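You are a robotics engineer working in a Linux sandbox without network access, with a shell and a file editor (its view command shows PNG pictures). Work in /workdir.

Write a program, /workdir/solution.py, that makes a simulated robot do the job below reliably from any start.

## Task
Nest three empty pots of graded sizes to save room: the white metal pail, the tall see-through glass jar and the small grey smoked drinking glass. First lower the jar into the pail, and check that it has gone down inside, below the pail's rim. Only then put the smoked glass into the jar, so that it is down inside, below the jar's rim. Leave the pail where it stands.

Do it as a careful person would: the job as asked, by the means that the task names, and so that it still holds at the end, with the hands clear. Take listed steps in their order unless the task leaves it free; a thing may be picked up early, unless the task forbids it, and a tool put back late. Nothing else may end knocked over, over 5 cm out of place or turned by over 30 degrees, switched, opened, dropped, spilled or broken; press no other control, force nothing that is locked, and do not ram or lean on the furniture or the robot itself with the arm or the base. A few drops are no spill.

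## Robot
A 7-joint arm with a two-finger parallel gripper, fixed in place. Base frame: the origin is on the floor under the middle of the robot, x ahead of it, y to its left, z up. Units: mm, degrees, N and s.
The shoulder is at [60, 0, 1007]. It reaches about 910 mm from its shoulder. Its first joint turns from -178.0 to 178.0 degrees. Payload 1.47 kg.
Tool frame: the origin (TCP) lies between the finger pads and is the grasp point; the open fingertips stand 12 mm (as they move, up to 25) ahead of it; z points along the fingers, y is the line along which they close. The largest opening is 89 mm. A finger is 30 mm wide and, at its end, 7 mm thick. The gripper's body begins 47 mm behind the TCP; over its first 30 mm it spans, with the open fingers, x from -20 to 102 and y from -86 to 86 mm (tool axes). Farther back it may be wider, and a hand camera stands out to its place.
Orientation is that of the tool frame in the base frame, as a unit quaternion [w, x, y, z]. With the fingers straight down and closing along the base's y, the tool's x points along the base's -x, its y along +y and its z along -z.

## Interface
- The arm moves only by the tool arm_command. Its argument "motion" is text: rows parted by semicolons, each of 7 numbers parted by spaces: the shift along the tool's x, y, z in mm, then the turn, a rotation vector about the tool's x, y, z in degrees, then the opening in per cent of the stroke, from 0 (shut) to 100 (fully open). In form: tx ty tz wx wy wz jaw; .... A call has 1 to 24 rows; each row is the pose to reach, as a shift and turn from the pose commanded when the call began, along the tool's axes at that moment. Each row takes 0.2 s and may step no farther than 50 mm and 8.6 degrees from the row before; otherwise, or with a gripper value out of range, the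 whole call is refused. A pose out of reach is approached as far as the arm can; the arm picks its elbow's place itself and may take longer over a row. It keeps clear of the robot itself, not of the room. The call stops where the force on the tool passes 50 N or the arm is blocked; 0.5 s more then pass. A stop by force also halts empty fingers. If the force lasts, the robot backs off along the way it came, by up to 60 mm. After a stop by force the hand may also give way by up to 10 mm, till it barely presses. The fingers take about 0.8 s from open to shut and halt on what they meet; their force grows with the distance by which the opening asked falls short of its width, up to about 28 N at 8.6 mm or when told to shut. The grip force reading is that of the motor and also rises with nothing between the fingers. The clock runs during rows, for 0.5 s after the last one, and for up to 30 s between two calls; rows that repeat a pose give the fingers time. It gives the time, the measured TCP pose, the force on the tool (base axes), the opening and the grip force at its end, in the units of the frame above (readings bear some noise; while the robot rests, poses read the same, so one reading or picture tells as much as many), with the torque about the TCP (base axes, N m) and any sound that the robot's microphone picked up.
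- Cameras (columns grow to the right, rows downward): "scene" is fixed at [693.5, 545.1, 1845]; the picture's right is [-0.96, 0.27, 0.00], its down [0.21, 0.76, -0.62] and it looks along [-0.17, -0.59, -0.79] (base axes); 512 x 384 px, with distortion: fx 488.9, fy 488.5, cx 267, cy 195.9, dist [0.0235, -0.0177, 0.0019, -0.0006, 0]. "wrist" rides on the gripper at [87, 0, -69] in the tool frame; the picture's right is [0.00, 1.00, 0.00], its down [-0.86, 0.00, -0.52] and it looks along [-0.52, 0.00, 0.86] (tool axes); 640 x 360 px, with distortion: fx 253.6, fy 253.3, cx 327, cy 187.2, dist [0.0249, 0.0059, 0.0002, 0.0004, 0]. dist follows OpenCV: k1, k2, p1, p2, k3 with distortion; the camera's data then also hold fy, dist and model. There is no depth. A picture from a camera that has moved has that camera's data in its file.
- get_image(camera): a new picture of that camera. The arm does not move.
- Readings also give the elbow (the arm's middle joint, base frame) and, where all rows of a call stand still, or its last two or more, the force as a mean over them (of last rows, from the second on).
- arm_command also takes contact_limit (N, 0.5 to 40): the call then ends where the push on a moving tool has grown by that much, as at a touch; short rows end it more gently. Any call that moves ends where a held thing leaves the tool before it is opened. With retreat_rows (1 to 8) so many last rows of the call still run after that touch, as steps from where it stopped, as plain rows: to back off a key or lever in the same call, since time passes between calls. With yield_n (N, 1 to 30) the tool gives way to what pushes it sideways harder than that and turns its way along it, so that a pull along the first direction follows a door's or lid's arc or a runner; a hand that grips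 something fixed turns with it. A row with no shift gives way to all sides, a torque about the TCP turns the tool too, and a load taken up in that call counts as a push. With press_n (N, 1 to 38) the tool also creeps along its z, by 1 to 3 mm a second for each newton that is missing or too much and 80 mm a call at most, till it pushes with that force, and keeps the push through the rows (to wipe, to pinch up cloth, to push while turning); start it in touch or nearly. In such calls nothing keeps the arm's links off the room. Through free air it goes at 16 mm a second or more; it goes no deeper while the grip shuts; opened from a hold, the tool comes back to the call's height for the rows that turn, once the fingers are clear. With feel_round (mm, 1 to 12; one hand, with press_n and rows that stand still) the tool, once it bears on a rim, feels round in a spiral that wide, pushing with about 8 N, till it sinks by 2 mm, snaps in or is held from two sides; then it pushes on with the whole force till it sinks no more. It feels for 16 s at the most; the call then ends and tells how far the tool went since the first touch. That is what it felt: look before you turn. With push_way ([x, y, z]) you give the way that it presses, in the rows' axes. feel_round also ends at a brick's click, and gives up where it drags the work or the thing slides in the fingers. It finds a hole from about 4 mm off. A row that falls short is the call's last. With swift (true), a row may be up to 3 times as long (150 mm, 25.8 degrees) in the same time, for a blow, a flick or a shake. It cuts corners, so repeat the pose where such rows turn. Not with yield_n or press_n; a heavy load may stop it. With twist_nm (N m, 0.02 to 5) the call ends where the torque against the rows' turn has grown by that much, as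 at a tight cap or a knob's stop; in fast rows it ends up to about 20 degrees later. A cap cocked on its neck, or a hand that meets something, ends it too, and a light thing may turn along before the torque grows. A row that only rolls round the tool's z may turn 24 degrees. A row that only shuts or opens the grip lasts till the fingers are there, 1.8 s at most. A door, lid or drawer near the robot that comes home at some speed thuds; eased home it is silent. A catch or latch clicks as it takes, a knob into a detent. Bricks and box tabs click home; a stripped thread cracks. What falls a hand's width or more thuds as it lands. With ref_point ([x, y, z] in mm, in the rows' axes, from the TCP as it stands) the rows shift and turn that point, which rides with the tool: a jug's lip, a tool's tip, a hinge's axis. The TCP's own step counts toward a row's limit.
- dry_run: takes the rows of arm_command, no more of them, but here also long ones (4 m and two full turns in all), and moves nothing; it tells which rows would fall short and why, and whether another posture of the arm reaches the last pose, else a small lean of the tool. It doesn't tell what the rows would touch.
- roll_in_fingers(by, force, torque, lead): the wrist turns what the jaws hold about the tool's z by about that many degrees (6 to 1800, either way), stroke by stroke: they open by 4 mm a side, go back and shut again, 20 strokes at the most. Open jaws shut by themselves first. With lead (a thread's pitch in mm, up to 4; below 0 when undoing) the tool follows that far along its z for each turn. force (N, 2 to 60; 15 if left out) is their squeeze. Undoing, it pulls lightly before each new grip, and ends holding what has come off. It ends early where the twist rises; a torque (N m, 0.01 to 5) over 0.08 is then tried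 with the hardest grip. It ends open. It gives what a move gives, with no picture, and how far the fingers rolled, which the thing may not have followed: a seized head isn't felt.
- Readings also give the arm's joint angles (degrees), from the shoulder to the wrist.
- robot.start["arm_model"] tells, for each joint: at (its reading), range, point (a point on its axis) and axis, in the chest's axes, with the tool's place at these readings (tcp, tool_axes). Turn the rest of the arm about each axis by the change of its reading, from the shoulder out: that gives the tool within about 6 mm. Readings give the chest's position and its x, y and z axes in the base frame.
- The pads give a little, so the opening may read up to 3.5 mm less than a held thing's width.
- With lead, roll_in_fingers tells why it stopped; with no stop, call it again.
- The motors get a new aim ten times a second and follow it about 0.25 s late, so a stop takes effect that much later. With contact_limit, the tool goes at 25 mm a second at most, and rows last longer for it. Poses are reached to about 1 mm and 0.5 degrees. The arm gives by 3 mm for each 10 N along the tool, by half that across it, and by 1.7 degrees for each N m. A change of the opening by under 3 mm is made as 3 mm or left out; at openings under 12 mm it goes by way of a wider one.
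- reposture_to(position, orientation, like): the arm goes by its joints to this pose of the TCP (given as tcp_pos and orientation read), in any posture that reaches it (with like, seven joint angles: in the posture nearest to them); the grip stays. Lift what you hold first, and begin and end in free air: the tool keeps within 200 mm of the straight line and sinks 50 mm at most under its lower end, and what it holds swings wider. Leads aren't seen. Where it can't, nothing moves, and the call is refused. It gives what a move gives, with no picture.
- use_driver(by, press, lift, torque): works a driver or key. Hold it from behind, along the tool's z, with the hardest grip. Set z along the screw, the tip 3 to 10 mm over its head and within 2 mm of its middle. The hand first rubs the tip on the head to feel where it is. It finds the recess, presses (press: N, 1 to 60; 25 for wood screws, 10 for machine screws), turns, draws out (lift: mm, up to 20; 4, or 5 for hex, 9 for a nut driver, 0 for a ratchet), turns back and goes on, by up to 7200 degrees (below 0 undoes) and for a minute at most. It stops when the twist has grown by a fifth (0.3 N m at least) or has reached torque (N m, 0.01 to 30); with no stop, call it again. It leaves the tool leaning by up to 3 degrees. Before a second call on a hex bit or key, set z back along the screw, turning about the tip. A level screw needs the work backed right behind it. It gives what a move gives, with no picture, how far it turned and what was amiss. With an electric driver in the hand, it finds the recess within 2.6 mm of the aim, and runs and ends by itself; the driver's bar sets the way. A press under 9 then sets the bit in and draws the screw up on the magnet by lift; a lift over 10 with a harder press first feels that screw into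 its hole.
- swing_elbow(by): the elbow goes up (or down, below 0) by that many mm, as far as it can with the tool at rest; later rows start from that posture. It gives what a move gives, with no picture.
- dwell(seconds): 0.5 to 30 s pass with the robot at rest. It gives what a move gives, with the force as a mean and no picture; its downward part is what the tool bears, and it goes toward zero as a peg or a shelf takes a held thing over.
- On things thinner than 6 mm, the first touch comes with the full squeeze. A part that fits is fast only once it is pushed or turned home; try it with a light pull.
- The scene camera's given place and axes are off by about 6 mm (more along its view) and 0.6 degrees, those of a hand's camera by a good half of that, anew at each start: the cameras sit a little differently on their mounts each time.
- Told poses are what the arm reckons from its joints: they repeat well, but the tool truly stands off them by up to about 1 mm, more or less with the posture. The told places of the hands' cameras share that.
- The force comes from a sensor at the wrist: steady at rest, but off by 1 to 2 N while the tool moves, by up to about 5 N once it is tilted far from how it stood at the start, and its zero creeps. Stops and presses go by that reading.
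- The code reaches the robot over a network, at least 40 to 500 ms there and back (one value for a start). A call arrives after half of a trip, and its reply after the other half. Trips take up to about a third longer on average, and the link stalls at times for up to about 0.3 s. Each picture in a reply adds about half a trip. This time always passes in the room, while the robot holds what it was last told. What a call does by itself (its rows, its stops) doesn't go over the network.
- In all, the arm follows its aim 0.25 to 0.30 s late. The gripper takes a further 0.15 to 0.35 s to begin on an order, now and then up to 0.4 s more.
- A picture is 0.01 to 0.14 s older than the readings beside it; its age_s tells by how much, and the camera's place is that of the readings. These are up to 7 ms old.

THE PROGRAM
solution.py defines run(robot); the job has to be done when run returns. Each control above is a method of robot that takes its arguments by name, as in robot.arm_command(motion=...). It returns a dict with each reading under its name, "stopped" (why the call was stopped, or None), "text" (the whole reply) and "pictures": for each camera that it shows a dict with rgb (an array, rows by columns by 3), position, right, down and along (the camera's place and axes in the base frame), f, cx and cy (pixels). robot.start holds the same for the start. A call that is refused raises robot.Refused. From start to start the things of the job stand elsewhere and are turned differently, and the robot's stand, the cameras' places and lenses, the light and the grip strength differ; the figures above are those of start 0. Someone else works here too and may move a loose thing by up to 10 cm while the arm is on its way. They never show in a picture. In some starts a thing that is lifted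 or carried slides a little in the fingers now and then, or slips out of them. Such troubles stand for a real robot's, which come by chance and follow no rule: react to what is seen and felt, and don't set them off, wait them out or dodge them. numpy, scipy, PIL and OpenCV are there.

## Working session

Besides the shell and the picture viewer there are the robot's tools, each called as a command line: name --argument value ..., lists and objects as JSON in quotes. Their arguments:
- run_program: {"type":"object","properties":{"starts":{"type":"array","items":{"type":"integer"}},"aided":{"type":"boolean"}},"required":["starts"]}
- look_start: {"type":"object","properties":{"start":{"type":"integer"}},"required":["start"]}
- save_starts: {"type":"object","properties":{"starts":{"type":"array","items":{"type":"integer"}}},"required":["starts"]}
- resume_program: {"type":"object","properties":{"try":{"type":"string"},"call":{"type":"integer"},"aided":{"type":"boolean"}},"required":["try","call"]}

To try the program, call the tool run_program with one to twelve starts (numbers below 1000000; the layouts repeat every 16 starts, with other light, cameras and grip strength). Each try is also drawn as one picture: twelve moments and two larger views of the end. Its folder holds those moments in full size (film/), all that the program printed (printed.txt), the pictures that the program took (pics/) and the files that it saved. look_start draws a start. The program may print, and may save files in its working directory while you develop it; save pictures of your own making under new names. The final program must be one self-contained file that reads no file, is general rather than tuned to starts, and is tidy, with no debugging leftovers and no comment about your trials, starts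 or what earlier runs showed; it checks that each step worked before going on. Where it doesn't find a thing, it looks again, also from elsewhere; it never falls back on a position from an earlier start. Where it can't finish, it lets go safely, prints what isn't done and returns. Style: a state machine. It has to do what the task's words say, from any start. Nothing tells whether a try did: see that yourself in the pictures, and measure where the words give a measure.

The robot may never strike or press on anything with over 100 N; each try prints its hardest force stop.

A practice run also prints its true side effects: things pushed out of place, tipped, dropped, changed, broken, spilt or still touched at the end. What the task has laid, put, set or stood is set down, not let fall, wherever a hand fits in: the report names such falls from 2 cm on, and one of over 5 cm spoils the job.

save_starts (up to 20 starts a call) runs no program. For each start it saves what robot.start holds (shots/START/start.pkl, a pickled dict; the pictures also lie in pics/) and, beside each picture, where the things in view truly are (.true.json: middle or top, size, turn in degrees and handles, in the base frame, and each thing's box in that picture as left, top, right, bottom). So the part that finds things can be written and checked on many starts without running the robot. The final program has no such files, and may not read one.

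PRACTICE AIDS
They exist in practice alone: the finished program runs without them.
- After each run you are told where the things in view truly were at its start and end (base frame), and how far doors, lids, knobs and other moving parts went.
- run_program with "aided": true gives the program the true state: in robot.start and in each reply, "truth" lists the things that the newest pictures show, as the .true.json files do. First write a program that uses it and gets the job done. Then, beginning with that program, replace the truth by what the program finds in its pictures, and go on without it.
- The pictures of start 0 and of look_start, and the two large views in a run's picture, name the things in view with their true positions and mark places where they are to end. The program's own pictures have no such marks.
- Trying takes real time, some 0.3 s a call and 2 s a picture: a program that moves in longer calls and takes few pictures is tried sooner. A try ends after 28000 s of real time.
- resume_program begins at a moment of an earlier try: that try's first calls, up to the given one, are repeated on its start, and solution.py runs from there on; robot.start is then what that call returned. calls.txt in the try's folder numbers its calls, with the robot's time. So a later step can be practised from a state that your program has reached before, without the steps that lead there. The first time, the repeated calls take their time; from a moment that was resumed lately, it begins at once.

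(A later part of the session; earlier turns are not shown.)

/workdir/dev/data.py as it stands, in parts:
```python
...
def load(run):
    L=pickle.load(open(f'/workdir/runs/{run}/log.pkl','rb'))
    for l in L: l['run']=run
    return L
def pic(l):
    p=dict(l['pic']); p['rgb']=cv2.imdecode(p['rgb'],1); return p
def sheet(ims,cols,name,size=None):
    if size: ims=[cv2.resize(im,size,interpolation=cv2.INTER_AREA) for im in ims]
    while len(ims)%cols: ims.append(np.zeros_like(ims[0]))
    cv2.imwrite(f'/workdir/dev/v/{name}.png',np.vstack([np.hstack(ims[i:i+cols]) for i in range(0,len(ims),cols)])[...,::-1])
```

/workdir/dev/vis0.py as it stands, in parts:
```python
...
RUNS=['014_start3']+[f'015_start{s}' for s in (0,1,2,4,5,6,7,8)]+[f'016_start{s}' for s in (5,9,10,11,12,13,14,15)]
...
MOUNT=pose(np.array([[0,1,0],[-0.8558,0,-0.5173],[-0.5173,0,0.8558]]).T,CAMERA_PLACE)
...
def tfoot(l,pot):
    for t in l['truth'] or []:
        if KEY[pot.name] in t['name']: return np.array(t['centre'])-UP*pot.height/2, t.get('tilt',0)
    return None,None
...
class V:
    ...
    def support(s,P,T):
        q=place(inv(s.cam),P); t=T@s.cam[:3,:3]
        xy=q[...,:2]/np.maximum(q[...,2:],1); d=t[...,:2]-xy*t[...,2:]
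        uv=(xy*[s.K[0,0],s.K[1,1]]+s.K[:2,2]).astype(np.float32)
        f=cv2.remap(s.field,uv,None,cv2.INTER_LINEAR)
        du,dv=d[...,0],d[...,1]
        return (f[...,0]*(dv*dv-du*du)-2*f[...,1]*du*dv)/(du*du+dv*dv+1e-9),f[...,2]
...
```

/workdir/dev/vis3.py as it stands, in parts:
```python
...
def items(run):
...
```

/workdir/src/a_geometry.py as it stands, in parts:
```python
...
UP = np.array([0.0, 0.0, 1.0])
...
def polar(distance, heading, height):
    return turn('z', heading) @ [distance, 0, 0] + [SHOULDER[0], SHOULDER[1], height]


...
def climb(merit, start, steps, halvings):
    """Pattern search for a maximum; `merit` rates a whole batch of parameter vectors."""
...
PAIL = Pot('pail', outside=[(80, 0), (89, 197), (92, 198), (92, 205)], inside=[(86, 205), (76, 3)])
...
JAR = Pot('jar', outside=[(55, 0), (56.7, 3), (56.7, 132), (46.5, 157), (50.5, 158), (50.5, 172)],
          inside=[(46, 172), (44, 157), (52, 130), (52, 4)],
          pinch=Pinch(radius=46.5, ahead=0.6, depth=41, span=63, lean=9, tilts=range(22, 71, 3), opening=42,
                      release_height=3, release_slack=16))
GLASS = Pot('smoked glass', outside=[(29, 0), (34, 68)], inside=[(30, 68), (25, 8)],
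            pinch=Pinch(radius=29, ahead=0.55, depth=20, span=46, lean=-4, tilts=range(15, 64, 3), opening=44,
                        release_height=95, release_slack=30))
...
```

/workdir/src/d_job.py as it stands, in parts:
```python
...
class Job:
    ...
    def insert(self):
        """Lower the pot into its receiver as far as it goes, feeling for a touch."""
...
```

```bash
cd /workdir && cat dev/data.py dev/vis0.py; ls -la dev; ls tries 2>/dev/null | tail -30
```

```text
import pickle, glob, cv2, numpy as np
def load(run):
    L=pickle.load(open(f'/workdir/runs/{run}/log.pkl','rb'))
    for l in L: l['run']=run
    return L
def pic(l):
    p=dict(l['pic']); p['rgb']=cv2.imdecode(p['rgb'],1); return p
def sheet(ims,cols,name,size=None):
    if size: ims=[cv2.resize(im,size,interpolation=cv2.INTER_AREA) for im in ims]
    while len(ims)%cols: ims.append(np.zeros_like(ims[0]))
    cv2.imwrite(f'/workdir/dev/v/{name}.png',np.vstack([np.hstack(ims[i:i+cols]) for i in range(0,len(ims),cols)])[...,::-1])
import sys; sys.path.insert(0,'/workdir/dev')
from data import *
exec(open('/workdir/src/a_geometry.py').read())
RUNS=['014_start3']+[f'015_start{s}' for s in (0,1,2,4,5,6,7,8)]+[f'016_start{s}' for s in (5,9,10,11,12,13,14,15)]
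CAMERA_PLACE=np.array([87,0,-69.])
MOUNT=pose(np.array([[0,1,0],[-0.8558,0,-0.5173],[-0.5173,0,0.8558]]).T,CAMERA_PLACE)
KEY={'pail':'pail','jar':'jar','smoked glass':'smoked'}
def tfoot(l,pot):
    for t in l['truth'] or []:
        if KEY[pot.name] in t['name']: return np.array(t['centre'])-UP*pot.height/2, t.get('tilt',0)
    return None,None
def edge_field(rgb, s1=0.8, s2=0.7, s3=3.0, eps=0.012):
    im=cv2.GaussianBlur(np.log(rgb.astype(np.float32)+20),(0,0),s1)
    gx,gy=cv2.Sobel(im,-1,1,0,scale=1/8),cv2.Sobel(im,-1,0,1,scale=1/8)
    J=np.dstack([(gx*gx-gy*gy).mean(2),(2*gx*gy).mean(2),(gx*gx+gy*gy).mean(2)])
    J=cv2.GaussianBlur(J,(0,0),s2)
    a=J[...,:2]/(J[...,2:]+eps**2)**0.5
    wide=cv2.GaussianBlur(np.sqrt(J[...,2]),(0,0),s3)[...,None]
    return a/(wide+eps)
class V:
    def __init__(s,l,shift=(0,0,0),**kw):
        p=pic(l); s.l=l
        s.K=np.array([[p['f'],0,p['cx']],[0,p['fy'],p['cy']],[0,0,1]])
        s.rgb=cv2.undistort(p['rgb'],s.K,np.array(p['dist']))
        ok=cv2.undistort(np.ones(s.rgb.shape[:2],np.uint8)*255,s.K,np.array(p['dist']))
        s.cam=pose(np.array([p['right'],p['down'],p['along']]).T,p['position'])
        s.hand=s.cam@inv(MOUNT)
        ok=(ok>250).astype(np.uint8)
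        if l['cam']=='wrist':
            s.cam=shifted(s.cam,s.hand[:3,:3]@np.array(shift))
            for part in finger_parts(l['gap'],100):
                cv2.fillConvexPoly(ok,cv2.convexHull(np.round(s.pix(place(s.hand,part))).astype(np.int32)),0)
        ok=cv2.erode(ok,np.ones((7,7),np.uint8),borderValue=0).astype(np.float32)[...,None]
        s.field=np.dstack([edge_field(s.rgb,**kw)*ok,ok])
    def pix(s,P):
        q=place(inv(s.cam),P); return q[...,:2]/q[...,2:]*[s.K[0,0],s.K[1,1]]+s.K[:2,2]
    def support(s,P,T):
        q=place(inv(s.cam),P); t=T@s.cam[:3,:3]
        xy=q[...,:2]/np.maximum(q[...,2:],1); d=t[...,:2]-xy*t[...,2:]
        uv=(xy*[s.K[0,0],s.K[1,1]]+s.K[:2,2]).astype(np.float32)
        f=cv2.remap(s.field,uv,None,cv2.INTER_LINEAR)
        du,dv=d[...,0],d[...,1]
        return (f[...,0]*(dv*dv-du*du)-2*f[...,1]*du*dv)/(du*du+dv*dv+1e-9),f[...,2]
FOUT=[((15.5,2,25),(15.5,6.5,25),(0,0,1)),((15.5,7,24),(15.5,7,14),(0,1,0)),((9,13,15),(9,13,-8),(0,1,0)),((12,0,23.7),(-12,0,23.7),(0,-1,0)),((-15,0,20),(-15,0,-5),(0,-1,0))]
def finger_fit(views,outline=FOUT):
    v=views[0]; gap=v.l['gap']
    im=np.log(np.max([w.rgb.mean(2) for w in views],axis=0)+10).astype(np.float32)
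    ret=np.sqrt(55**2-8.2**2)-np.sqrt(55**2-(gap/2-8.2)**2)
    P=np.vstack([(np.linspace(a,b,10)+[0,gap/2,-ret])*[1,s,1] for a,b,n in outline for s in (1,-1)])
    N=np.vstack([np.tile(np.array(n)*[1,s,1],(10,1)) for a,b,n in outline for s in (1,-1)])
    def merit(tr,w):
        def at(Q):
            q=(Q[None]-tr[:,None]-CAMERA_PLACE)@MOUNT[:3,:3]
            return cv2.remap(im,(q[...,:2]/q[...,2:]*[v.K[0,0],v.K[1,1]]+v.K[:2,2]).astype(np.float32),None,cv2.INTER_LINEAR,borderMode=cv2.BORDER_REPLICATE)
        return (at(P+N*w)-at(P-N*w)).mean(1)
    b=np.zeros(3)
    for w in (4,2,1,0.5): b,m=climb(lambda t:merit(t,w),b,[w/2]*3,2)
    return b,m
if __name__=='__main__':
    out={}
    for run in RUNS:
        L=[l for l in load(run) if l['cam']=='wrist' and l['gap']>85]
        b,m=finger_fit([V(l) for l in L[:3]]); b2,m2=finger_fit([V(l) for l in L[:6]])
        print(run,np.round(b,1),round(m,2),np.round(b2,1),round(m2,2)); out[run]=b2
    print(np.mean(list(out.values()),0),np.std(list(out.values()),0))
    pickle.dump(out,open('/workdir/dev/shift.pkl','wb'))
total 96
drwxr-xr-x 3 agent agent 4096 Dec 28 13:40 .
drwxr-xr-x 8 agent agent 4096 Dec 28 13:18 ..
-rw-r--r-- 1 agent agent  537 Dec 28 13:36 data.py
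-rw-r--r-- 1 agent agent 1675 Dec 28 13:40 delta.pkl
-rw-r--r-- 1 agent agent 1458 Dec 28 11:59 e1.py
-rw-r--r-- 1 agent agent 1999 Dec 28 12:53 e10.py
-rw-r--r-- 1 agent agent 1709 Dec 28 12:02 e2.py
-rw-r--r-- 1 agent agent 2568 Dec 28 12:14 e3.py
-rw-r--r-- 1 agent agent 1352 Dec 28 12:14 e4.py
-rw-r--r-- 1 agent agent 2253 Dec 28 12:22 e5.py
-rw-r--r-- 1 agent agent  683 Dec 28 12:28 e6.py
-rw-r--r-- 1 agent agent  254 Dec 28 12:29 e7.py
-rw-r--r-- 1 agent agent 1950 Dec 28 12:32 e8.py
-rw-r--r-- 1 agent agent 1855 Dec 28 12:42 e9.py
-rw-r--r-- 1 agent agent 3725 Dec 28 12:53 lib0.py
-rw-r--r-- 1 agent agent 1636 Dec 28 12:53 shape.py
-rw-r--r-- 1 agent agent 1267 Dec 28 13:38 shift.pkl
-rw-r--r-- 1 agent agent 1545 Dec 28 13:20 t1.py
-rw-r--r-- 1 agent agent  721 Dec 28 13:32 t2.py
drwxr-xr-x 2 agent agent 4096 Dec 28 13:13 v
-rw-r--r-- 1 agent agent 3762 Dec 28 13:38 vis0.py
-rw-r--r-- 1 agent agent 2080 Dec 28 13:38 vis1.py
-rw-r--r-- 1 agent agent  683 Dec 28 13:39 vis2.py
-rw-r--r-- 1 agent agent 1730 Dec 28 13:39 vis3.py
```

```bash
cd /workdir && cat dev/vis1.py dev/vis3.py; ls runs; python3 -c "
import sys; sys.path.insert(0,'dev')
from vis0 import *
L=load('016_start12')
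for i,l in enumerate(L): print(i,l['n'],l['state'],l['pot'],l['cam'],l['gap'],np.round(l['pose'][:3,3]))
sheet([pic(l)['rgb'] for l in L if l['cam']=='wrist'],4,'all12',(480,270))
"
```

```text
exec(open('/workdir/dev/vis0.py').read().split("if __name__")[0])
SH=pickle.load(open('/workdir/dev/shift.pkl','rb'))
ang=np.radians(np.arange(0,360,10)); C=np.c_[np.cos(ang),np.sin(ang),0*ang]; Tn=np.c_[-np.sin(ang),np.cos(ang),0*ang]
grids={'pail':(np.arange(60,100,.5),np.r_[np.arange(-10,20,1.),np.arange(185,215,1.)]),'jar':(np.arange(35,64,.5),np.r_[np.arange(-8,24,1.),np.arange(120,182,1.)]),'smoked glass':(np.arange(18,40,.5),np.r_[np.arange(-8,24,1.),np.arange(55,76,1.)])}
acc={}
for run in RUNS:
    for l in load(run):
        if l['cam']!='wrist' or l['hold'] is not None: continue
        v=V(l,SH[run])
        for pot in (PAIL,JAR,GLASS):
            f,tilt=tfoot(l,pot)
            if f is None or tilt>1 or f[2]>940: continue
            inside=pot is not PAIL and f[2]>928
            d=norm(v.cam[:3,3]-f-UP*pot.height)
            if d>(330 if pot is not PAIL else 450): continue
            rr,zz=grids[pot.name]
            P=(rr[None,:,None,None]*C+zz[:,None,None,None]*UP+f).reshape(-1,36,3)
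            s,w=v.support(P,np.broadcast_to(Tn,P.shape))
            a=acc.setdefault((pot.name,inside),[0,0]); a[0]=a[0]+s.sum(1).reshape(len(zz),-1); a[1]=a[1]+w.sum(1).reshape(len(zz),-1)
ims=[]
for (name,inside),(s,w) in sorted(acc.items()):
    m=s/w; rr,zz=grids[name]
    im=cv2.applyColorMap((np.clip(m/m.max(),0,1)*255).astype(np.uint8),cv2.COLORMAP_VIRIDIS)[::-1,:,::-1]
    im=cv2.resize(im,None,fx=5,fy=8,interpolation=cv2.INTER_NEAREST); big=np.zeros((800,440,3),np.uint8); big[20:20+im.shape[0],30:30+im.shape[1]]=im
    cv2.putText(big,f'{name} {inside} {m.max():.2f}',(30,14),0,.45,(255,255,255),1)
    for i,z in enumerate(zz[::-1]):
        if z%5==0: cv2.putText(big,str(int(z)),(0,28+i*8),0,.35,(255,255,255),1)
    for i,r in enumerate(rr):
        if r%5==0: cv2.putText(big,str(int(r)),(26+i*5,32+im.shape[0]),0,.35,(255,255,255),1)
    ims.append(big)
    pk=(m==ndimage.maximum_filter(m,(5,5)))&(m>0.3*m.max())
    print(name,inside,[(float(rr[j]),float(zz[i]),round(float(m[i,j]),2)) for i,j in zip(*np.nonzero(pk))])
sheet(ims,5,'a')
exec(open('/workdir/dev/vis0.py').read().split("if __name__")[0])
SH=pickle.load(open('/workdir/dev/shift.pkl','rb'))
ang=np.radians(np.arange(0,360,7.5)); C=np.c_[np.cos(ang),np.sin(ang),0*ang]; Tn=np.c_[-np.sin(ang),np.cos(ang),0*ang]
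RINGS={'pail':[(93.2,205),(87.9,205)],'jar':[(51.3,172),(56.5,131),(45.6,163)],'smoked glass':[(33.3,68),(29.5,0)]}
def items(run):
    out=[]
    for l in load(run):
        if l['cam']!='wrist' or l['hold'] is not None: continue
        v=V(l,SH[run]); P=[]
        for pot in (PAIL,JAR,GLASS):
            f,tilt=tfoot(l,pot)
            if f is None or tilt>1 or f[2]>940 or (pot is GLASS and f[2]>928): continue
            P+=[f+r*C+UP*z for r,z in RINGS[pot.name]]
        if P: out.append((v,np.vstack(P),np.tile(Tn,(len(P),1))))
    return out
def delta(x): return pose(Rotation.from_rotvec(x[3:],degrees=True).as_matrix(),x[:3])
if __name__=='__main__':
  from scipy.optimize import minimize
  res={}
  for run in RUNS:
    it=items(run)
    base=[v.cam.copy() for v,_,_ in it]
    def f(x):
        s=0
        for (v,P,T),c in zip(it,base):
            v.cam=c@delta(x*[1,1,1,.2,.2,.2]); a,w=v.support(P[None],T[None]); s+=a.sum()
        return -s
    best=None
    for k in range(3):
        x0=np.zeros(6) if best is None else best.x
        r=minimize(f,x0,method='Nelder-Mead',options=dict(initial_simplex=np.vstack([x0,x0+np.eye(6)*2*(-1)**k]),xatol=.05,fatol=1))
        if best is None or r.fun<best.fun: best=r
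    x=best.x*[1,1,1,.2,.2,.2]; res[run]=x
    print(run,np.round(x,2),round(f(np.zeros(6))),round(best.fun),flush=True)
  print(np.mean(list(res.values()),0).round(2),np.std(list(res.values()),0).round(2))
  pickle.dump(res,open('/workdir/dev/delta.pkl','wb'))
002_start4
003_start14
004_start14
005_start30
005_start46
006_start30
007_start20
008_start20
009_start20
010_start20
011_start20
012_start20
012_start36
012_start52
013_start1
013_start17
013_start33
013_start49
014_start3
015_start0
015_start1
015_start2
015_start4
015_start5
015_start6
015_start7
015_start8
016_start10
016_start11
016_start12
016_start13
016_start14
016_start15
016_start5
016_start9
0 2 survey jar scene 88.7 [ 400.   -0. 1330.]
1 4 survey jar wrist 88.7 [ 460.   -0. 1340.]
2 6 survey jar wrist 88.7 [ 388.  230. 1340.]
3 8 survey jar wrist 88.7 [ 388. -229. 1340.]
4 10 inspect jar wrist 88.7 [ 439.  185. 1294.]
5 12 inspect jar wrist 88.7 [ 446.  172. 1235.]
6 14 search jar wrist 88.7 [ 734. -100. 1250.]
7 17 approach jar wrist 42.4 [ 733.  -61. 1190.]
8 19 approach jar wrist 42.4 [ 756.  -56. 1142.]
9 22 pinch jar wrist 42.4 [ 787.  -50. 1079.]
10 25 lift jar wrist 12.0 [ 788.  -51. 1129.]
11 27 carry jar wrist 12.0 [ 666.  -36. 1320.]
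12 29 insert jar wrist 12.0 [ 464.  238. 1301.]
13 34 insert jar wrist 12.0 [ 477.  224. 1083.]
14 39 inspect jar wrist 88.7 [ 437.  185. 1294.]
15 41 inspect jar wrist 88.7 [ 447.  172. 1235.]
16 43 search smoked glass wrist 88.7 [ 626. -227. 1252.]
17 46 approach smoked glass wrist 44.1 [ 659. -190. 1089.]
18 48 approach smoked glass wrist 44.1 [ 671. -198. 1039.]
19 51 search smoked glass wrist 88.7 [ 628. -227. 1252.]
20 54 approach smoked glass wrist 44.1 [ 622. -128. 1087.]
21 56 approach smoked glass wrist 44.1 [ 634. -136. 1040.]
22 59 pinch smoked glass wrist 44.1 [ 644. -141.  998.]
23 62 lift smoked glass wrist 9.1 [ 645. -140. 1048.]
24 64 carry smoked glass wrist 9.1 [ 643. -143. 1234.]
25 66 insert smoked glass wrist 9.1 [ 473.  203. 1220.]
26 70 insert smoked glass wrist 9.1 [ 481.  199. 1094.]
27 75 inspect smoked glass wrist 88.7 [ 437.  186. 1295.]
28 77 inspect smoked glass wrist 88.7 [ 447.  172. 1235.]
```

View /workdir/dev/v/all12.png

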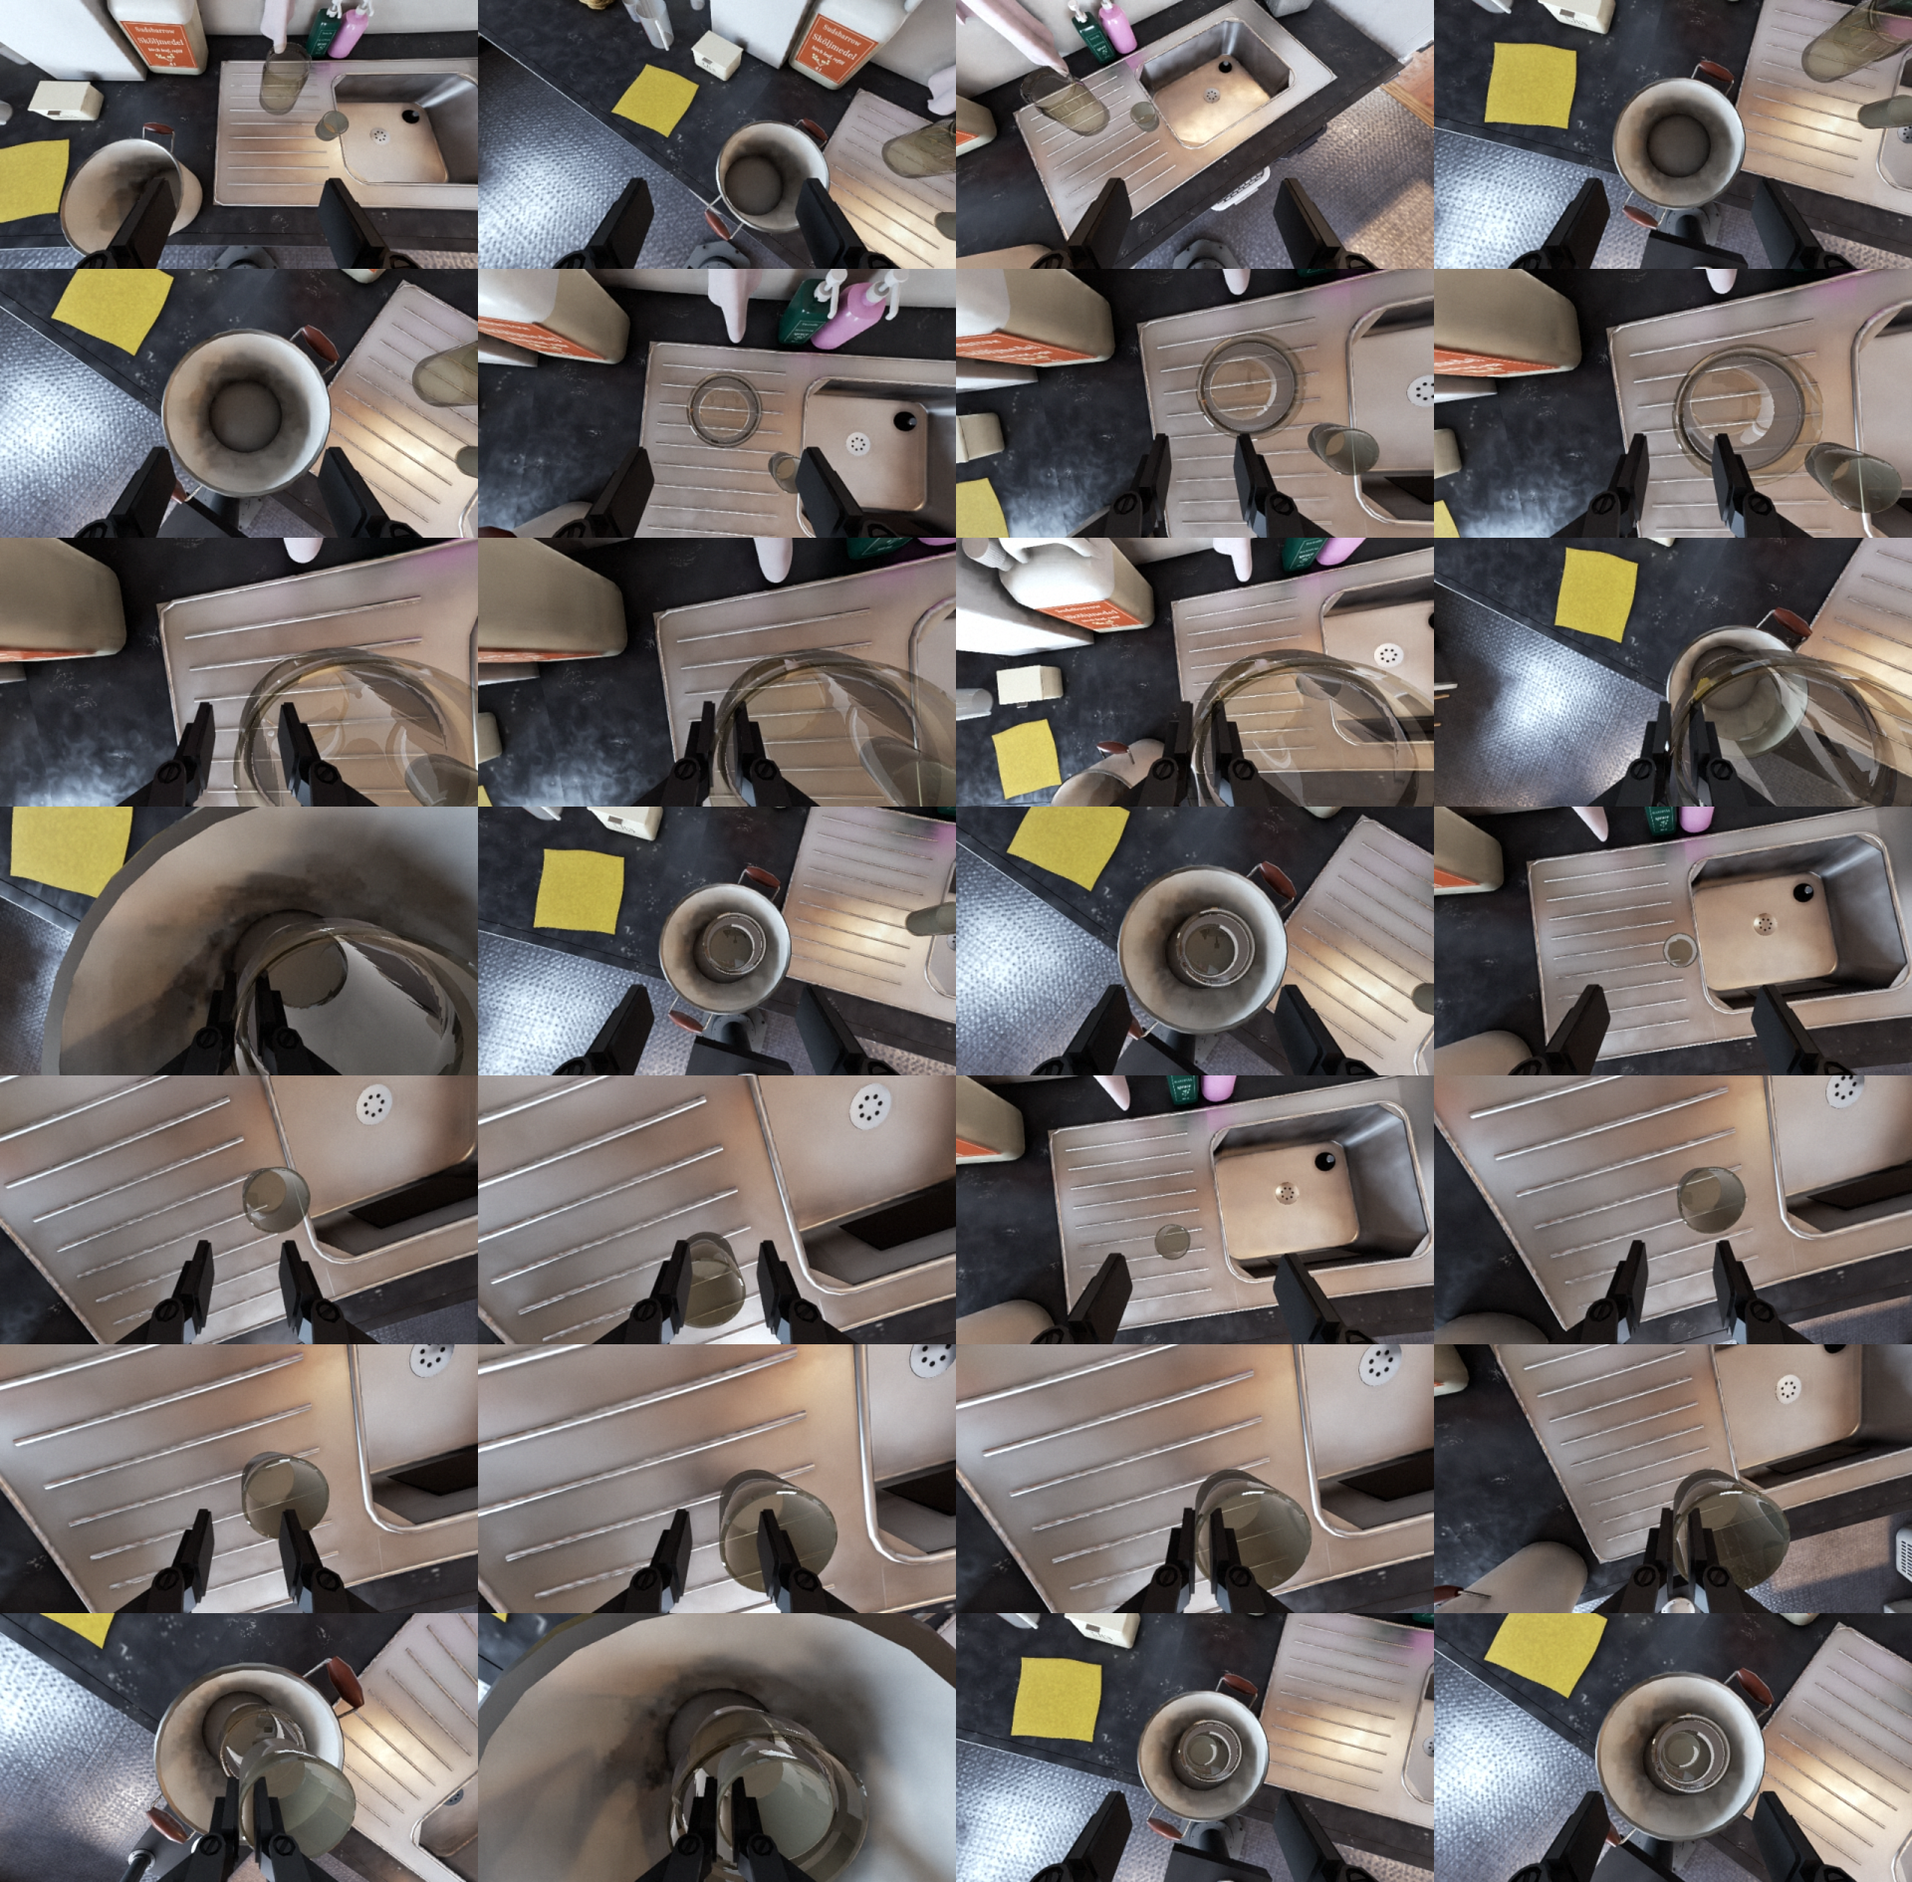

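```bash
cd /workdir && cat > dev/w0.py <<'EOF'
exec(open('/workdir/dev/vis0.py').read().split("if __name__")[0])
import time
SH=pickle.load(open('/workdir/dev/shift.pkl','rb'))
BIAS=MOUNT[:3,:3]@np.array([-0.25,0.9,-0.94])
ang=np.radians(np.arange(0,360,10)); C=np.c_[np.cos(ang),np.sin(ang),0*ang]; Tn=np.c_[-np.sin(ang),np.cos(ang),0*ang]
MODEL={'pail':dict(rings=[(93.2,205),(87.9,205)],flanks=[((81,10),(89,190))]),
       'jar':dict(rings=[(51.3,172),(45.6,163),(56.5,131),(56,0)],flanks=[((56.7,5),(56.7,130))]),
       'smoked glass':dict(rings=[(33.3,68),(29.5,0),(25,8)],flanks=[((29.5,2),(33.5,66))])}
def outline(m,eye):
    """eye (N,3) in pot frame -> P,T (N,M,3), valid (N,M)"""
    N=len(eye)
    P=[np.broadcast_to(r*C+UP*z,(N,36,3)) for r,z in m['rings']]; T=[np.broadcast_to(Tn,(N,36,3))]*len(P); W=[np.ones((N,36))]*len(P)
    for (r0,z0),(r1,z1) in m['flanks']:
        k=(r1-r0)/(z1-z0); c=(r0+k*(eye[:,2]-z0))/np.hypot(eye[:,0],eye[:,1]); phi=np.arctan2(eye[:,1],eye[:,0])
        for sd in (1,-1):
            th=phi+sd*np.arccos(np.clip(c,-1,1)); u=np.c_[np.cos(th),np.sin(th),0*th][:,None]
            P.append(u*np.linspace(r0,r1,18)[:,None]+UP*np.linspace(z0,z1,18)[:,None]); T.append(np.broadcast_to(u*k+UP,(N,18,3)))
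            W.append(np.broadcast_to(np.sqrt(np.clip(1-c*c,0,1))[:,None],(N,18)))
    return np.concatenate(P,1),np.concatenate(T,1),np.concatenate(W,1)
def parts(v,m,feet):
    out=[]
    for i in range(0,len(feet),2000):
        f=feet[i:i+2000]; P,T,W=outline(m,v.cam[:3,3]-f)
        s,w=v.support((P+f[:,None]).astype(np.float32),T.astype(np.float32))
        out.append(np.stack([(s*W).reshape(len(f),-1,36).mean(2),(w*W).reshape(len(f),-1,36).mean(2)]))
    return np.concatenate(out,1)
def score(views,m,feet):
    a=sum(parts(v,m,feet) for v in views)
    return a[0].sum(1)/(a[1].sum(1)+0.3*len(m['rings']))
def peaks(views,m,near,reach,step,K=6):
    g=np.arange(-reach,reach+1,step); X,Y=np.meshgrid(g,g); F=near+np.dstack([X,Y,0*X])
    r=np.hypot(F[...,0]-60,F[...,1]); ok=(np.hypot(X,Y)<=reach)&(r>380)&(r<950)&(F[...,0]>300)&(F[...,0]<950)
    S=np.zeros(X.shape); S[ok]=score(views,m,F[ok])
    pk=np.argwhere((S==ndimage.maximum_filter(S,5))&ok); pk=sorted(pk,key=lambda p:-S[tuple(p)])[:K]
    res=[climb(lambda t:score(views,m,np.c_[t,np.full(len(t),near[2])]),F[tuple(p)][:2],[step/2]*2,3) for p in pk]
    return sorted(res,key=lambda r:-r[1])
if __name__=='__main__':
  for run in RUNS:
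    L=load(run); views=[V(l,SH[run]+BIAS) for l in L[1:4]]
    line=run
    for pot in (PAIL,JAR,GLASS):
        f=[tfoot(l,pot)[0] for l in L[:4]]; f=[x for x in f if x is not None][0]
        t=time.time(); res=peaks(views,MODEL[pot.name],polar(600,0,926),800,6,12)
        good=[r for r in res if norm(r[0]-f[:2])<15]; bad=[r for r in res if norm(r[0]-f[:2])>=30]
        line+=f' | {pot.name[0]} '+(f'{good[0][1]:.2f} e{norm(good[0][0]-f[:2]):.1f}' if good else 'MISS')+(f' vs {bad[0][1]:.2f} {bad[0][0].round()}' if bad else '')
    print(line,f'{time.time()-t:.1f}s',flush=True)
EOF
python3 dev/w0.py
```

```text
014_start3 | p 1.07 e1.8 vs 0.38 [ 558. -713.] | j 0.62 e7.1 vs 0.34 [782. 207.] | s 0.75 e5.5 vs 0.42 [488. 721.] 0.9s
015_start0 | p 1.04 e3.8 vs 0.54 [742. 665.] | j 0.59 e2.6 vs 0.30 [763. 649.] | s 0.68 e2.7 vs 0.43 [540. -41.] 1.0s
015_start1 | p 0.81 e2.9 vs 0.53 [940. 128.] | j 0.69 e2.4 vs 0.31 [763. 648.] | s 0.49 e2.9 vs 0.37 [754. 631.] 1.2s
015_start2 | p 0.93 e4.6 vs 0.53 [972. 142.] | j 0.57 e4.5 vs 0.28 [734. 677.] | s 0.69 e3.8 vs 0.50 [ 439. -316.] 0.9s
015_start4 | p 0.90 e3.8 vs 0.62 [939. 346.] | j 0.65 e2.4 vs 0.32 [487. 333.] | s 0.73 e2.2 vs 0.38 [494. 156.] 1.0s
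015_start5 | p 0.92 e3.0 vs 0.41 [710. 705.] | j 0.65 e8.5 vs 0.31 [606. 118.] | s 0.71 e5.9 vs 0.50 [ 447. -312.] 0.9s
015_start6 | p 0.87 e2.5 vs 0.56 [917.  92.] | j 0.65 e3.1 vs 0.28 [564. 138.] | s 0.65 e1.9 vs 0.41 [757. 583.] 0.9s
015_start7 | p 0.86 e1.8 vs 0.60 [ 880. -408.] | j 0.68 e4.9 vs 0.29 [ 872. -466.] | s 0.69 e3.8 vs 0.39 [ 319. -379.] 1.0s
015_start8 | p 0.92 e3.5 vs 0.51 [640. 712.] | j 0.53 e1.8 vs 0.37 [348. 536.] | s 0.76 e1.9 vs 0.35 [562.   8.] 1.0s
016_start5 | p 0.92 e3.0 vs 0.41 [710. 705.] | j 0.65 e8.5 vs 0.31 [606. 118.] | s 0.71 e5.9 vs 0.50 [ 447. -312.] 1.0s
016_start9 | p 0.84 e3.3 vs 0.61 [938. 352.] | j 0.55 e2.2 vs 0.40 [455. 287.] | s 0.69 e1.0 vs 0.36 [342. 410.] 0.9s
016_start10 | p 0.90 e1.4 vs 0.48 [568. 764.] | j 0.55 e4.5 vs 0.39 [400. 608.] | s 0.69 e3.3 vs 0.39 [585. 740.] 1.0s
016_start11 | p 0.94 e4.3 vs 0.34 [ 538. -702.] | j 0.68 e4.8 vs 0.30 [712. 201.] | s 0.69 e3.9 vs 0.43 [483. 725.] 1.0s
016_start12 | p 1.00 e2.9 vs 0.56 [915. 226.] | j 0.70 e4.0 vs 0.53 [455. 205.] | s 0.76 e3.9 vs 0.51 [ 964. -323.] 1.0s
016_start13 | p 0.90 e0.6 vs 0.57 [963.  95.] | j 0.65 e3.2 vs 0.29 [807. 591.] | s 0.71 e3.7 vs 0.45 [804. 582.] 1.0s
016_start14 | p 0.89 e1.9 vs 0.51 [841. 572.] | j 0.59 e1.3 vs 0.30 [768. 648.] | s 0.76 e1.2 vs 0.38 [755. 628.] 0.9s
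016_start15 | p 0.91 e2.2 vs 0.57 [963.  92.] | j 0.50 e3.3 vs 0.27 [810. 589.] | s 0.77 e2.6 vs 0.44 [805. 581.] 0.9s
```

```bash
cd /workdir && cat > dev/w1.py <<'EOF'
exec(open('/workdir/dev/w0.py').read().split("if __name__=='__main__':\n  for run in RUNS:\n    L=load(run); views")[0])
POT={p.name:p for p in (PAIL,JAR,GLASS)}
from collections import defaultdict
R=defaultdict(list)
for run in RUNS:
    L=load(run); prev=None
    for i,l in enumerate(L):
        if l['state'] not in ('search','approach','pinch'): continue
        pot=POT[l['pot']]; f,tilt=tfoot(l,pot)
        if f is None: print('no truth',run,l['n']); continue
        v=V(l,SH[run]+BIAS); m=MODEL[pot.name]
        key=l['state']+('2' if l['state']=='approach' and L[i-1]['state']=='approach' else '')
        near=l['feet'][pot.name].copy(); near[2]=926
        step=4 if key=='search' else 2
        res=peaks([v],m,near,150,step,8)
        good=[r for r in res if norm(r[0]-f[:2])<8]; bad=[r for r in res if norm(r[0]-f[:2])>=25]; mid=[r for r in res if 8<=norm(r[0]-f[:2])<25]
        h=l['pose'][:3,1]; h=np.array([[h[1],-h[0]],[h[0],h[1]]])/norm(h[:2])
        e=h@(good[0][0]-f[:2]) if good else [99,99]
        moved=norm(near[:2]-f[:2])
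        R[pot.name,key].append((good[0][1] if good else 0,mid[0][1] if mid else 0,bad[0][1] if bad else 0,*e,moved,run,l['n']))
for k,r in R.items():
    a=np.array([x[:6] for x in r]); ok=a[:,0]>0
    print(k,len(a),'good',np.sort(a[:,0])[:5].round(2),np.median(a[:,0]).round(2),'mid',np.sort(a[:,1])[-3:].round(2),'bad',np.sort(a[:,2])[-3:].round(2),'err',a[ok,3:5].mean(0).round(1),a[ok,3:5].std(0).round(1),abs(a[ok,3:5]).max(0).round(1))
    for x in r:
        if x[0]<max(x[1],x[2])+0.08: print('    ',np.round(x[:6],2),x[6:])
EOF
time python3 dev/w1.py
```

```text
('jar', 'search') 23 good [0.48 0.49 0.51 0.55 0.55] 0.6 mid [0.28 0.34 0.44] bad [0.22 0.28 0.29] err [-0.1 -0.4] [2.  2.2] [4.  4.6]
('jar', 'approach') 22 good [0.54 0.56 0.56 0.58 0.58] 0.6 mid [0.46 0.47 0.5 ] bad [0.3  0.31 0.32] err [ 0.  -0.6] [1.8 1. ] [3.2 2.1]
('jar', 'approach2') 22 good [0.46 0.46 0.51 0.51 0.52] 0.56 mid [0.32 0.32 0.36] bad [0.26 0.28 0.28] err [-0.1 -0.2] [1.7 1.7] [4.  6.1]
('jar', 'pinch') 16 good [0.36 0.38 0.41 0.41 0.41] 0.42 mid [0.34 0.34 0.36] bad [0.3  0.31 0.31] err [0.6 0.1] [1.8 0.9] [6.2 1.9]
     [ 0.38  0.31  0.3  -1.05  1.86  0.  ] ('015_start1', 22)
     [0.36 0.32 0.27 6.15 1.11 0.  ] ('015_start6', 22)
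     [0.41 0.34 0.29 3.38 0.19 0.  ] ('016_start12', 22)
('smoked glass', 'search') 17 good [0.56 0.6  0.6  0.62 0.63] 0.66 mid [0.   0.38 0.4 ] bad [0.34 0.37 0.38] err [ 0.4 -0. ] [2.1 2.3] [4.2 4.5]
('smoked glass', 'approach') 17 good [0.51 0.55 0.56 0.56 0.58] 0.65 mid [0.32 0.34 0.37] bad [0.35 0.35 0.43] err [-0.4 -0.2] [1.2 0.8] [2.6 1.9]
('smoked glass', 'approach2') 17 good [0.52 0.54 0.59 0.61 0.65] 0.71 mid [0.33 0.34 0.4 ] bad [0.37 0.38 0.39] err [-0.5  0. ] [1.  0.8] [2.2 2.1]
('smoked glass', 'pinch') 16 good [0.55 0.57 0.59 0.59 0.61] 0.64 mid [0.3  0.32 0.33] bad [0.34 0.36 0.36] err [-0.6 -0.2] [0.8 0.5] [1.8 1.2]
real	0m41.083s
user	0m39.012s
sys	0m4.146s
```

```bash
cd /workdir && cat > dev/w2.py <<'EOF'
exec(open('/workdir/dev/w0.py').read().split("if __name__=='__main__':\n  for run in RUNS:\n    L=load(run); views")[0])
from collections import defaultdict
np.set_printoptions(suppress=True,linewidth=200)
def peaks3(views,m,near,reach,zs,step,K=6):
    g=np.arange(-reach,reach+1,step); X,Y,Z=np.meshgrid(g,g,zs); F=near+np.stack([X,Y,Z],-1)
    S=score(views,m,F.reshape(-1,3)).reshape(X.shape)
    pk=np.argwhere((S==ndimage.maximum_filter(S,3))); pk=sorted(pk,key=lambda p:-S[tuple(p)])[:K]
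    res=[climb(lambda t:score(views,m,t),F[tuple(p)],[step/2,step/2,3],2) for p in pk]
    return sorted(res,key=lambda r:-r[1])
for run in RUNS:
    L=load(run)
    I=[l for l in L if l['state']=='inspect']
    for k in range(0,len(I),2):
        vs=[V(l,SH[run]+BIAS) for l in I[k:k+2]]; l=I[k+1]
        fp=tfoot(l,PAIL)[0]; rp=peaks(vs,MODEL['pail'],np.append(l['feet']['pail'][:2],926),20,4)[0]
        line=f'{run} {k//2} pail {rp[1]:.2f} {np.round(rp[0]-fp[:2],1)}'
        at=np.append(rp[0],929)
        for pot,reach in ((JAR,27),(GLASS,24)):
            f=tfoot(l,pot)[0]; inside=f is not None and norm((f-fp)[:2])<40
            r=peaks(vs,MODEL[pot.name],at,reach,3)[0]
            r3=peaks3(vs,MODEL[pot.name],at,reach,np.arange(0,50,8),3)[0]
            pp=sum(parts(v,MODEL[pot.name],np.append(r[0],at[2])[None]) for v in vs)[:,0]
            line+=f' | {pot.name[0]} {"IN " if inside else "out"} {r[1]:.2f} {r3[1]:.2f} {np.round(pp[0]/(pp[1]+.1),2)}'+(f' {np.round(r[0]-f[:2],1)} {np.round(r3[0]-f,1)}' if inside else '')
            if not inside: break
            at=np.append(r[0],933)
        print(line,flush=True)
EOF
time python3 dev/w2.py
```

```text
014_start3 0 pail 0.99 [0.8 0. ] | j out 0.64 0.64 [0.89 0.78 0.8  0.33 0.  ]
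014_start3 1 pail 0.99 [1. 0.] | j IN  0.69 0.70 [0.8  0.59 0.78 0.88 0.51] [3.3 0.9] [3.1 0.9 2.2] | s out 0.31 0.33 [0.28 0.32 0.33 0.56]
014_start3 2 pail 0.99 [0.8 0.2] | j IN  0.66 0.69 [0.86 0.59 0.76 0.7  0.49] [0.8 1. ] [ 1.  -0.5 -7.5] | s out 0.68 0.71 [0.82 0.79 0.64 0.63]
015_start0 0 pail 1.05 [-1.2  0.8] | j out 0.65 0.65 [0.78 0.75 0.94 0.39 0.  ]
015_start0 1 pail 1.07 [-1.2  0.8] | j IN  0.79 0.84 [0.83 0.78 1.01 0.84 0.  ] [0.9 1.2] [-0.8  2.1 -8.2] | s out 0.27 0.35 [0.07 0.38 0.42 0.  ]
015_start0 2 pail 1.06 [-1.5  0.5] | j IN  0.80 0.83 [0.92 0.74 0.97 0.86 0.  ] [-2.2  2.8] [-0.4  1.1 -8.2] | s IN  0.63 0.63 [0.73 0.72 0.62 0.  ] [-2.6  2.5] [-1.9  2.7 -3.8]
015_start1 0 pail 0.93 [-1.2  0.5] | j out 0.63 0.64 [0.78 0.78 0.75 0.44 0.  ]
015_start1 1 pail 0.93 [-1.2  0.2] | j IN  0.71 0.71 [0.86 0.6  0.88 0.77 0.  ] [-0.1  0.4] [-0.1  0.6  0. ] | s out 0.23 0.30 [0.23 0.28 0.25 0.  ]
015_start1 2 pail 0.93 [-1.   0.2] | j IN  0.70 0.70 [0.87 0.6  0.86 0.73 0.  ] [-0.6  1.1] [-0.6  1.1  0. ] | s IN  0.58 0.59 [0.99 0.54 0.38 0.  ] [-0.7  1.2] [-0.1  0.9 -6. ]
015_start2 0 pail 0.98 [-0.2 -1.8] | j out 0.74 0.74 [0.95 0.75 1.1  0.43 0.  ]
015_start2 1 pail 1.00 [ 0.  -1.5] | j IN  0.88 0.88 [0.99 0.78 1.02 1.06 0.  ] [-1.5 -0.1] [-1.1 -0.1 -3. ] | s out 0.29 0.41 [0.2  0.38 0.37 0.  ]
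015_start2 2 pail 0.98 [ 0.  -1.8] | j IN  0.87 0.88 [0.98 0.79 1.03 1.   0.  ] [-1.5 -0.4] [-1.1 -0.8 -3. ] | s IN  0.93 0.94 [1.08 1.01 0.96 0.  ] [ 0.3 -3.7] [ 1.2 -3.5 -8.2]
015_start4 0 pail 0.99 [ 0.8 -0.5] | j out 0.69 0.69 [0.89 0.83 0.85 0.44 0.  ]
015_start4 1 pail 0.98 [ 0.8 -0.5] | j IN  0.74 0.74 [1.   0.65 0.89 0.7  0.  ] [ 1.8 -0.2] [ 2.  -0.2 -2.2] | s out 0.30 0.31 [0.26 0.37 0.37 0.  ]
015_start4 2 pail 0.96 [ 0.8 -0.2] | j IN  0.73 0.73 [0.97 0.59 0.97 0.65 0.  ] [ 2.4 -0.2] [ 2.2  0.  -2.2] | s IN  0.53 0.55 [0.74 0.51 0.51 0.  ] [0.2 0.2] [ 0.9 -0.2 -9. ]
015_start5 0 pail 0.93 [1.5 1.5] | j out 0.62 0.62 [0.76 0.73 0.84 0.4  0.  ]
015_start6 0 pail 0.93 [-0.2  0. ] | j out 0.65 0.65 [0.78 0.8  0.89 0.41 0.  ]
015_start6 1 pail 0.93 [-0.2  0. ] | j IN  0.65 0.65 [0.9  0.51 0.83 0.6  0.  ] [-0.1  0.2] [-0.1  0.2  0.8] | s out 0.26 0.33 [0.33 0.26 0.28 0.  ]
015_start6 2 pail 0.94 [-0.2  0. ] | j IN  0.64 0.65 [0.87 0.53 0.87 0.53 0.  ] [ 0.3 -0.1] [ 3.1 -0.5 17.5] | s IN  0.63 0.63 [0.99 0.57 0.49 0.  ] [-0.3 -0.2] [-2.6 -0.4 10.8]
015_start7 0 pail 0.95 [-0.2  0. ] | j out 0.63 0.63 [0.79 0.82 0.79 0.36 0.  ]
015_start7 1 pail 0.96 [-0.2  0. ] | j IN  0.68 0.68 [0.84 0.5  0.88 0.75 0.  ] [1.9 0.4] [2.2 0.4 2.2] | s out 0.29 0.32 [0.23 0.31 0.42 0.  ]
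015_start7 2 pail 0.96 [-0.2  0. ] | j IN  0.68 0.68 [0.83 0.47 0.91 0.76 0.  ] [1.5 0.8] [ 1.5  0.8 -1.5] | s IN  0.54 0.56 [0.78 0.54 0.45 0.  ] [0.1 0.4] [ 0.9  0.4 -9. ]
015_start8 0 pail 0.93 [ 0.5 -1. ] | j out 0.67 0.67 [0.87 0.68 0.98 0.42 0.  ]
015_start8 1 pail 0.93 [ 0.5 -1. ] | j IN  0.74 0.76 [1.01 0.44 0.97 0.8  0.  ] [-0.4  0.6] [-0.4  0.6 -5.2] | s out 0.24 0.33 [0.43 0.21 0.15 0.  ]
015_start8 2 pail 0.93 [ 0.8 -1. ] | j IN  0.71 0.74 [0.96 0.44 0.93 0.76 0.  ] [-1.4  0. ] [-2.4  0.  -6. ] | s IN  0.54 0.56 [0.8  0.58 0.42 0.  ] [ 0.8 -0.8] [ 0.9 -0.4 -6.8]
016_start5 0 pail 0.93 [1.5 1.5] | j out 0.62 0.62 [0.76 0.73 0.84 0.4  0.  ]
016_start5 1 pail 0.92 [1.2 1.8] | j IN  0.68 0.70 [0.92 0.55 0.78 0.73 0.  ] [2.5 2.6] [ 2.5  3.4 -3.8] | s out 0.32 0.33 [0.26 0.38 0.41 0.  ]
016_start5 2 pail 0.93 [1.2 1.8] | j IN  0.68 0.68 [0.97 0.51 0.81 0.69 0.  ] [1.9 2.2] [2.1 2.  0. ] | s IN  0.56 0.58 [0.92 0.49 0.42 0.  ] [1.8 4.2] [  1.1   5.7 107.2]
016_start9 0 pail 0.96 [-1.2  0.2] | j out 0.68 0.69 [0.9  0.68 0.99 0.42 0.  ]
016_start9 1 pail 0.95 [-1.2  0. ] | j IN  0.82 0.85 [0.88 0.75 0.96 1.01 0.  ] [-3.1  1.5] [-1.4  1.1 -7.5] | s out 0.30 0.41 [0.24 0.38 0.35 0.  ]
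016_start9 2 pail 0.96 [-1.2  0.2] | j IN  0.81 0.84 [0.89 0.74 0.97 0.95 0.  ] [-2.6  1.1] [-1.1  0.9 -7.5] | s IN  0.98 1.04 [1.02 1.   1.19 0.  ] [-0.9  1.8] [  0.2   1.2 -18.8]
016_start10 0 pail 0.99 [-0.2  0.2] | j out 0.64 0.65 [0.81 0.71 0.85 0.42 0.  ]
016_start10 1 pail 0.98 [-0.2  0. ] | j IN  0.67 0.67 [0.91 0.45 0.88 0.67 0.  ] [0.8 1.5] [1.1 1.9 3.8] | s out 0.30 0.34 [0.3  0.37 0.33 0.  ]
016_start10 2 pail 0.98 [0. 0.] | j IN  0.62 0.64 [0.69 0.65 0.78 0.58 0.  ] [-3.  -0.5] [2.2 2.1 8.8] | s IN  0.57 0.58 [0.66 0.71 0.51 0.  ] [0.5 1. ] [ 0.9  1.8 -5.5]
016_start11 0 pail 0.93 [-0.2  1.8] | j out 0.66 0.66 [0.77 0.71 0.98 0.41 0.  ]
016_start11 1 pail 0.95 [-0.5  1.8] | j IN  0.79 0.80 [0.75 0.71 1.11 0.88 0.  ] [4.9 1.8] [2.9 1.4 7.2] | s out 0.32 0.33 [0.23 0.35 0.45 0.  ]
016_start11 2 pail 0.95 [-0.5  1.8] | j IN  0.80 0.84 [0.95 0.78 0.88 0.91 0.  ] [-1.8  3.7] [ 0.1  2.8 -7.5] | s IN  1.02 1.06 [1.15 1.02 1.19 0.  ] [-0.2  3.3] [  1.1   3.7 -14.2]
016_start12 0 pail 0.94 [-1.2 -1. ] | j out 0.67 0.67 [0.82 0.75 0.94 0.41 0.  ]
016_start12 1 pail 0.94 [-1.2 -1.2] | j IN  0.83 0.83 [0.84 0.75 1.05 1.   0.  ] [ 0.6 -1.4] [ 1.8 -2.1  5.8] | s out 0.28 0.35 [0.26 0.4  0.25 0.  ]
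016_start12 2 pail 0.94 [-1. -1.] | j IN  0.80 0.89 [0.88 0.6  1.04 0.97 0.  ] [0.2 0.2] [-0.8 -0.8 -9. ] | s IN  0.69 0.71 [1.   0.61 0.66 0.  ] [-1.7 -1.1] [-0.6 -0.9 -9.8]
016_start13 0 pail 0.92 [-0.2 -0.2] | j out 0.64 0.64 [0.83 0.71 0.85 0.39 0.  ]
016_start13 1 pail 0.93 [0. 0.] | j IN  0.68 0.68 [0.94 0.51 0.86 0.69 0.  ] [ 1.  -0.2] [1. 0. 0.] | s out 0.29 0.33 [0.27 0.41 0.28 0.  ]
016_start13 2 pail 0.92 [0. 0.] | j IN  0.68 0.69 [0.86 0.59 0.87 0.64 0.  ] [1.6 1.6] [ 0.9  2.  -6. ] | s IN  0.58 0.58 [0.98 0.5  0.41 0.  ] [0.6 1.1] [ -1.6  -1.5 111. ]
016_start14 0 pail 0.89 [0. 0.] | j out 0.64 0.64 [0.8  0.75 0.85 0.38 0.  ]
016_start14 1 pail 0.89 [0. 0.] | j IN  0.63 0.65 [0.87 0.43 0.81 0.65 0.  ] [1.8 0.4] [-1.2  2.1 -6. ] | s out 0.29 0.33 [0.21 0.37 0.38 0.  ]
016_start14 2 pail 0.90 [0. 0.] | j IN  0.65 0.66 [0.91 0.42 0.88 0.64 0.  ] [0.3 0.9] [-1.8  1.1 -6.8] | s IN  0.60 0.61 [0.77 0.68 0.54 0.  ] [ 1.3 -0.1] [ 1.3  0.1 -4.5]
016_start15 0 pail 0.99 [-0.8  0. ] | j out 0.73 0.73 [0.84 0.88 1.01 0.47 0.  ]
016_start15 1 pail 0.98 [-0.5 -0.2] | j IN  0.86 0.86 [0.98 0.74 1.07 0.98 0.  ] [-1.6  0.9] [-1.4  1.1 -1.5] | s out 0.25 0.39 [0.26 0.29 0.28 0.  ]
016_start15 2 pail 0.98 [-0.5  0. ] | j IN  0.87 0.87 [1.02 0.73 1.1  0.96 0.  ] [-1.5  1. ] [-1.5  1.  -0.8] | s IN  0.99 1.04 [0.97 1.05 1.22 0.  ] [ 0.5 -0.1] [  1.2  -0.1 -16.5]
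real	0m16.002s
user	0m14.993s
sys	0m1.664s
```

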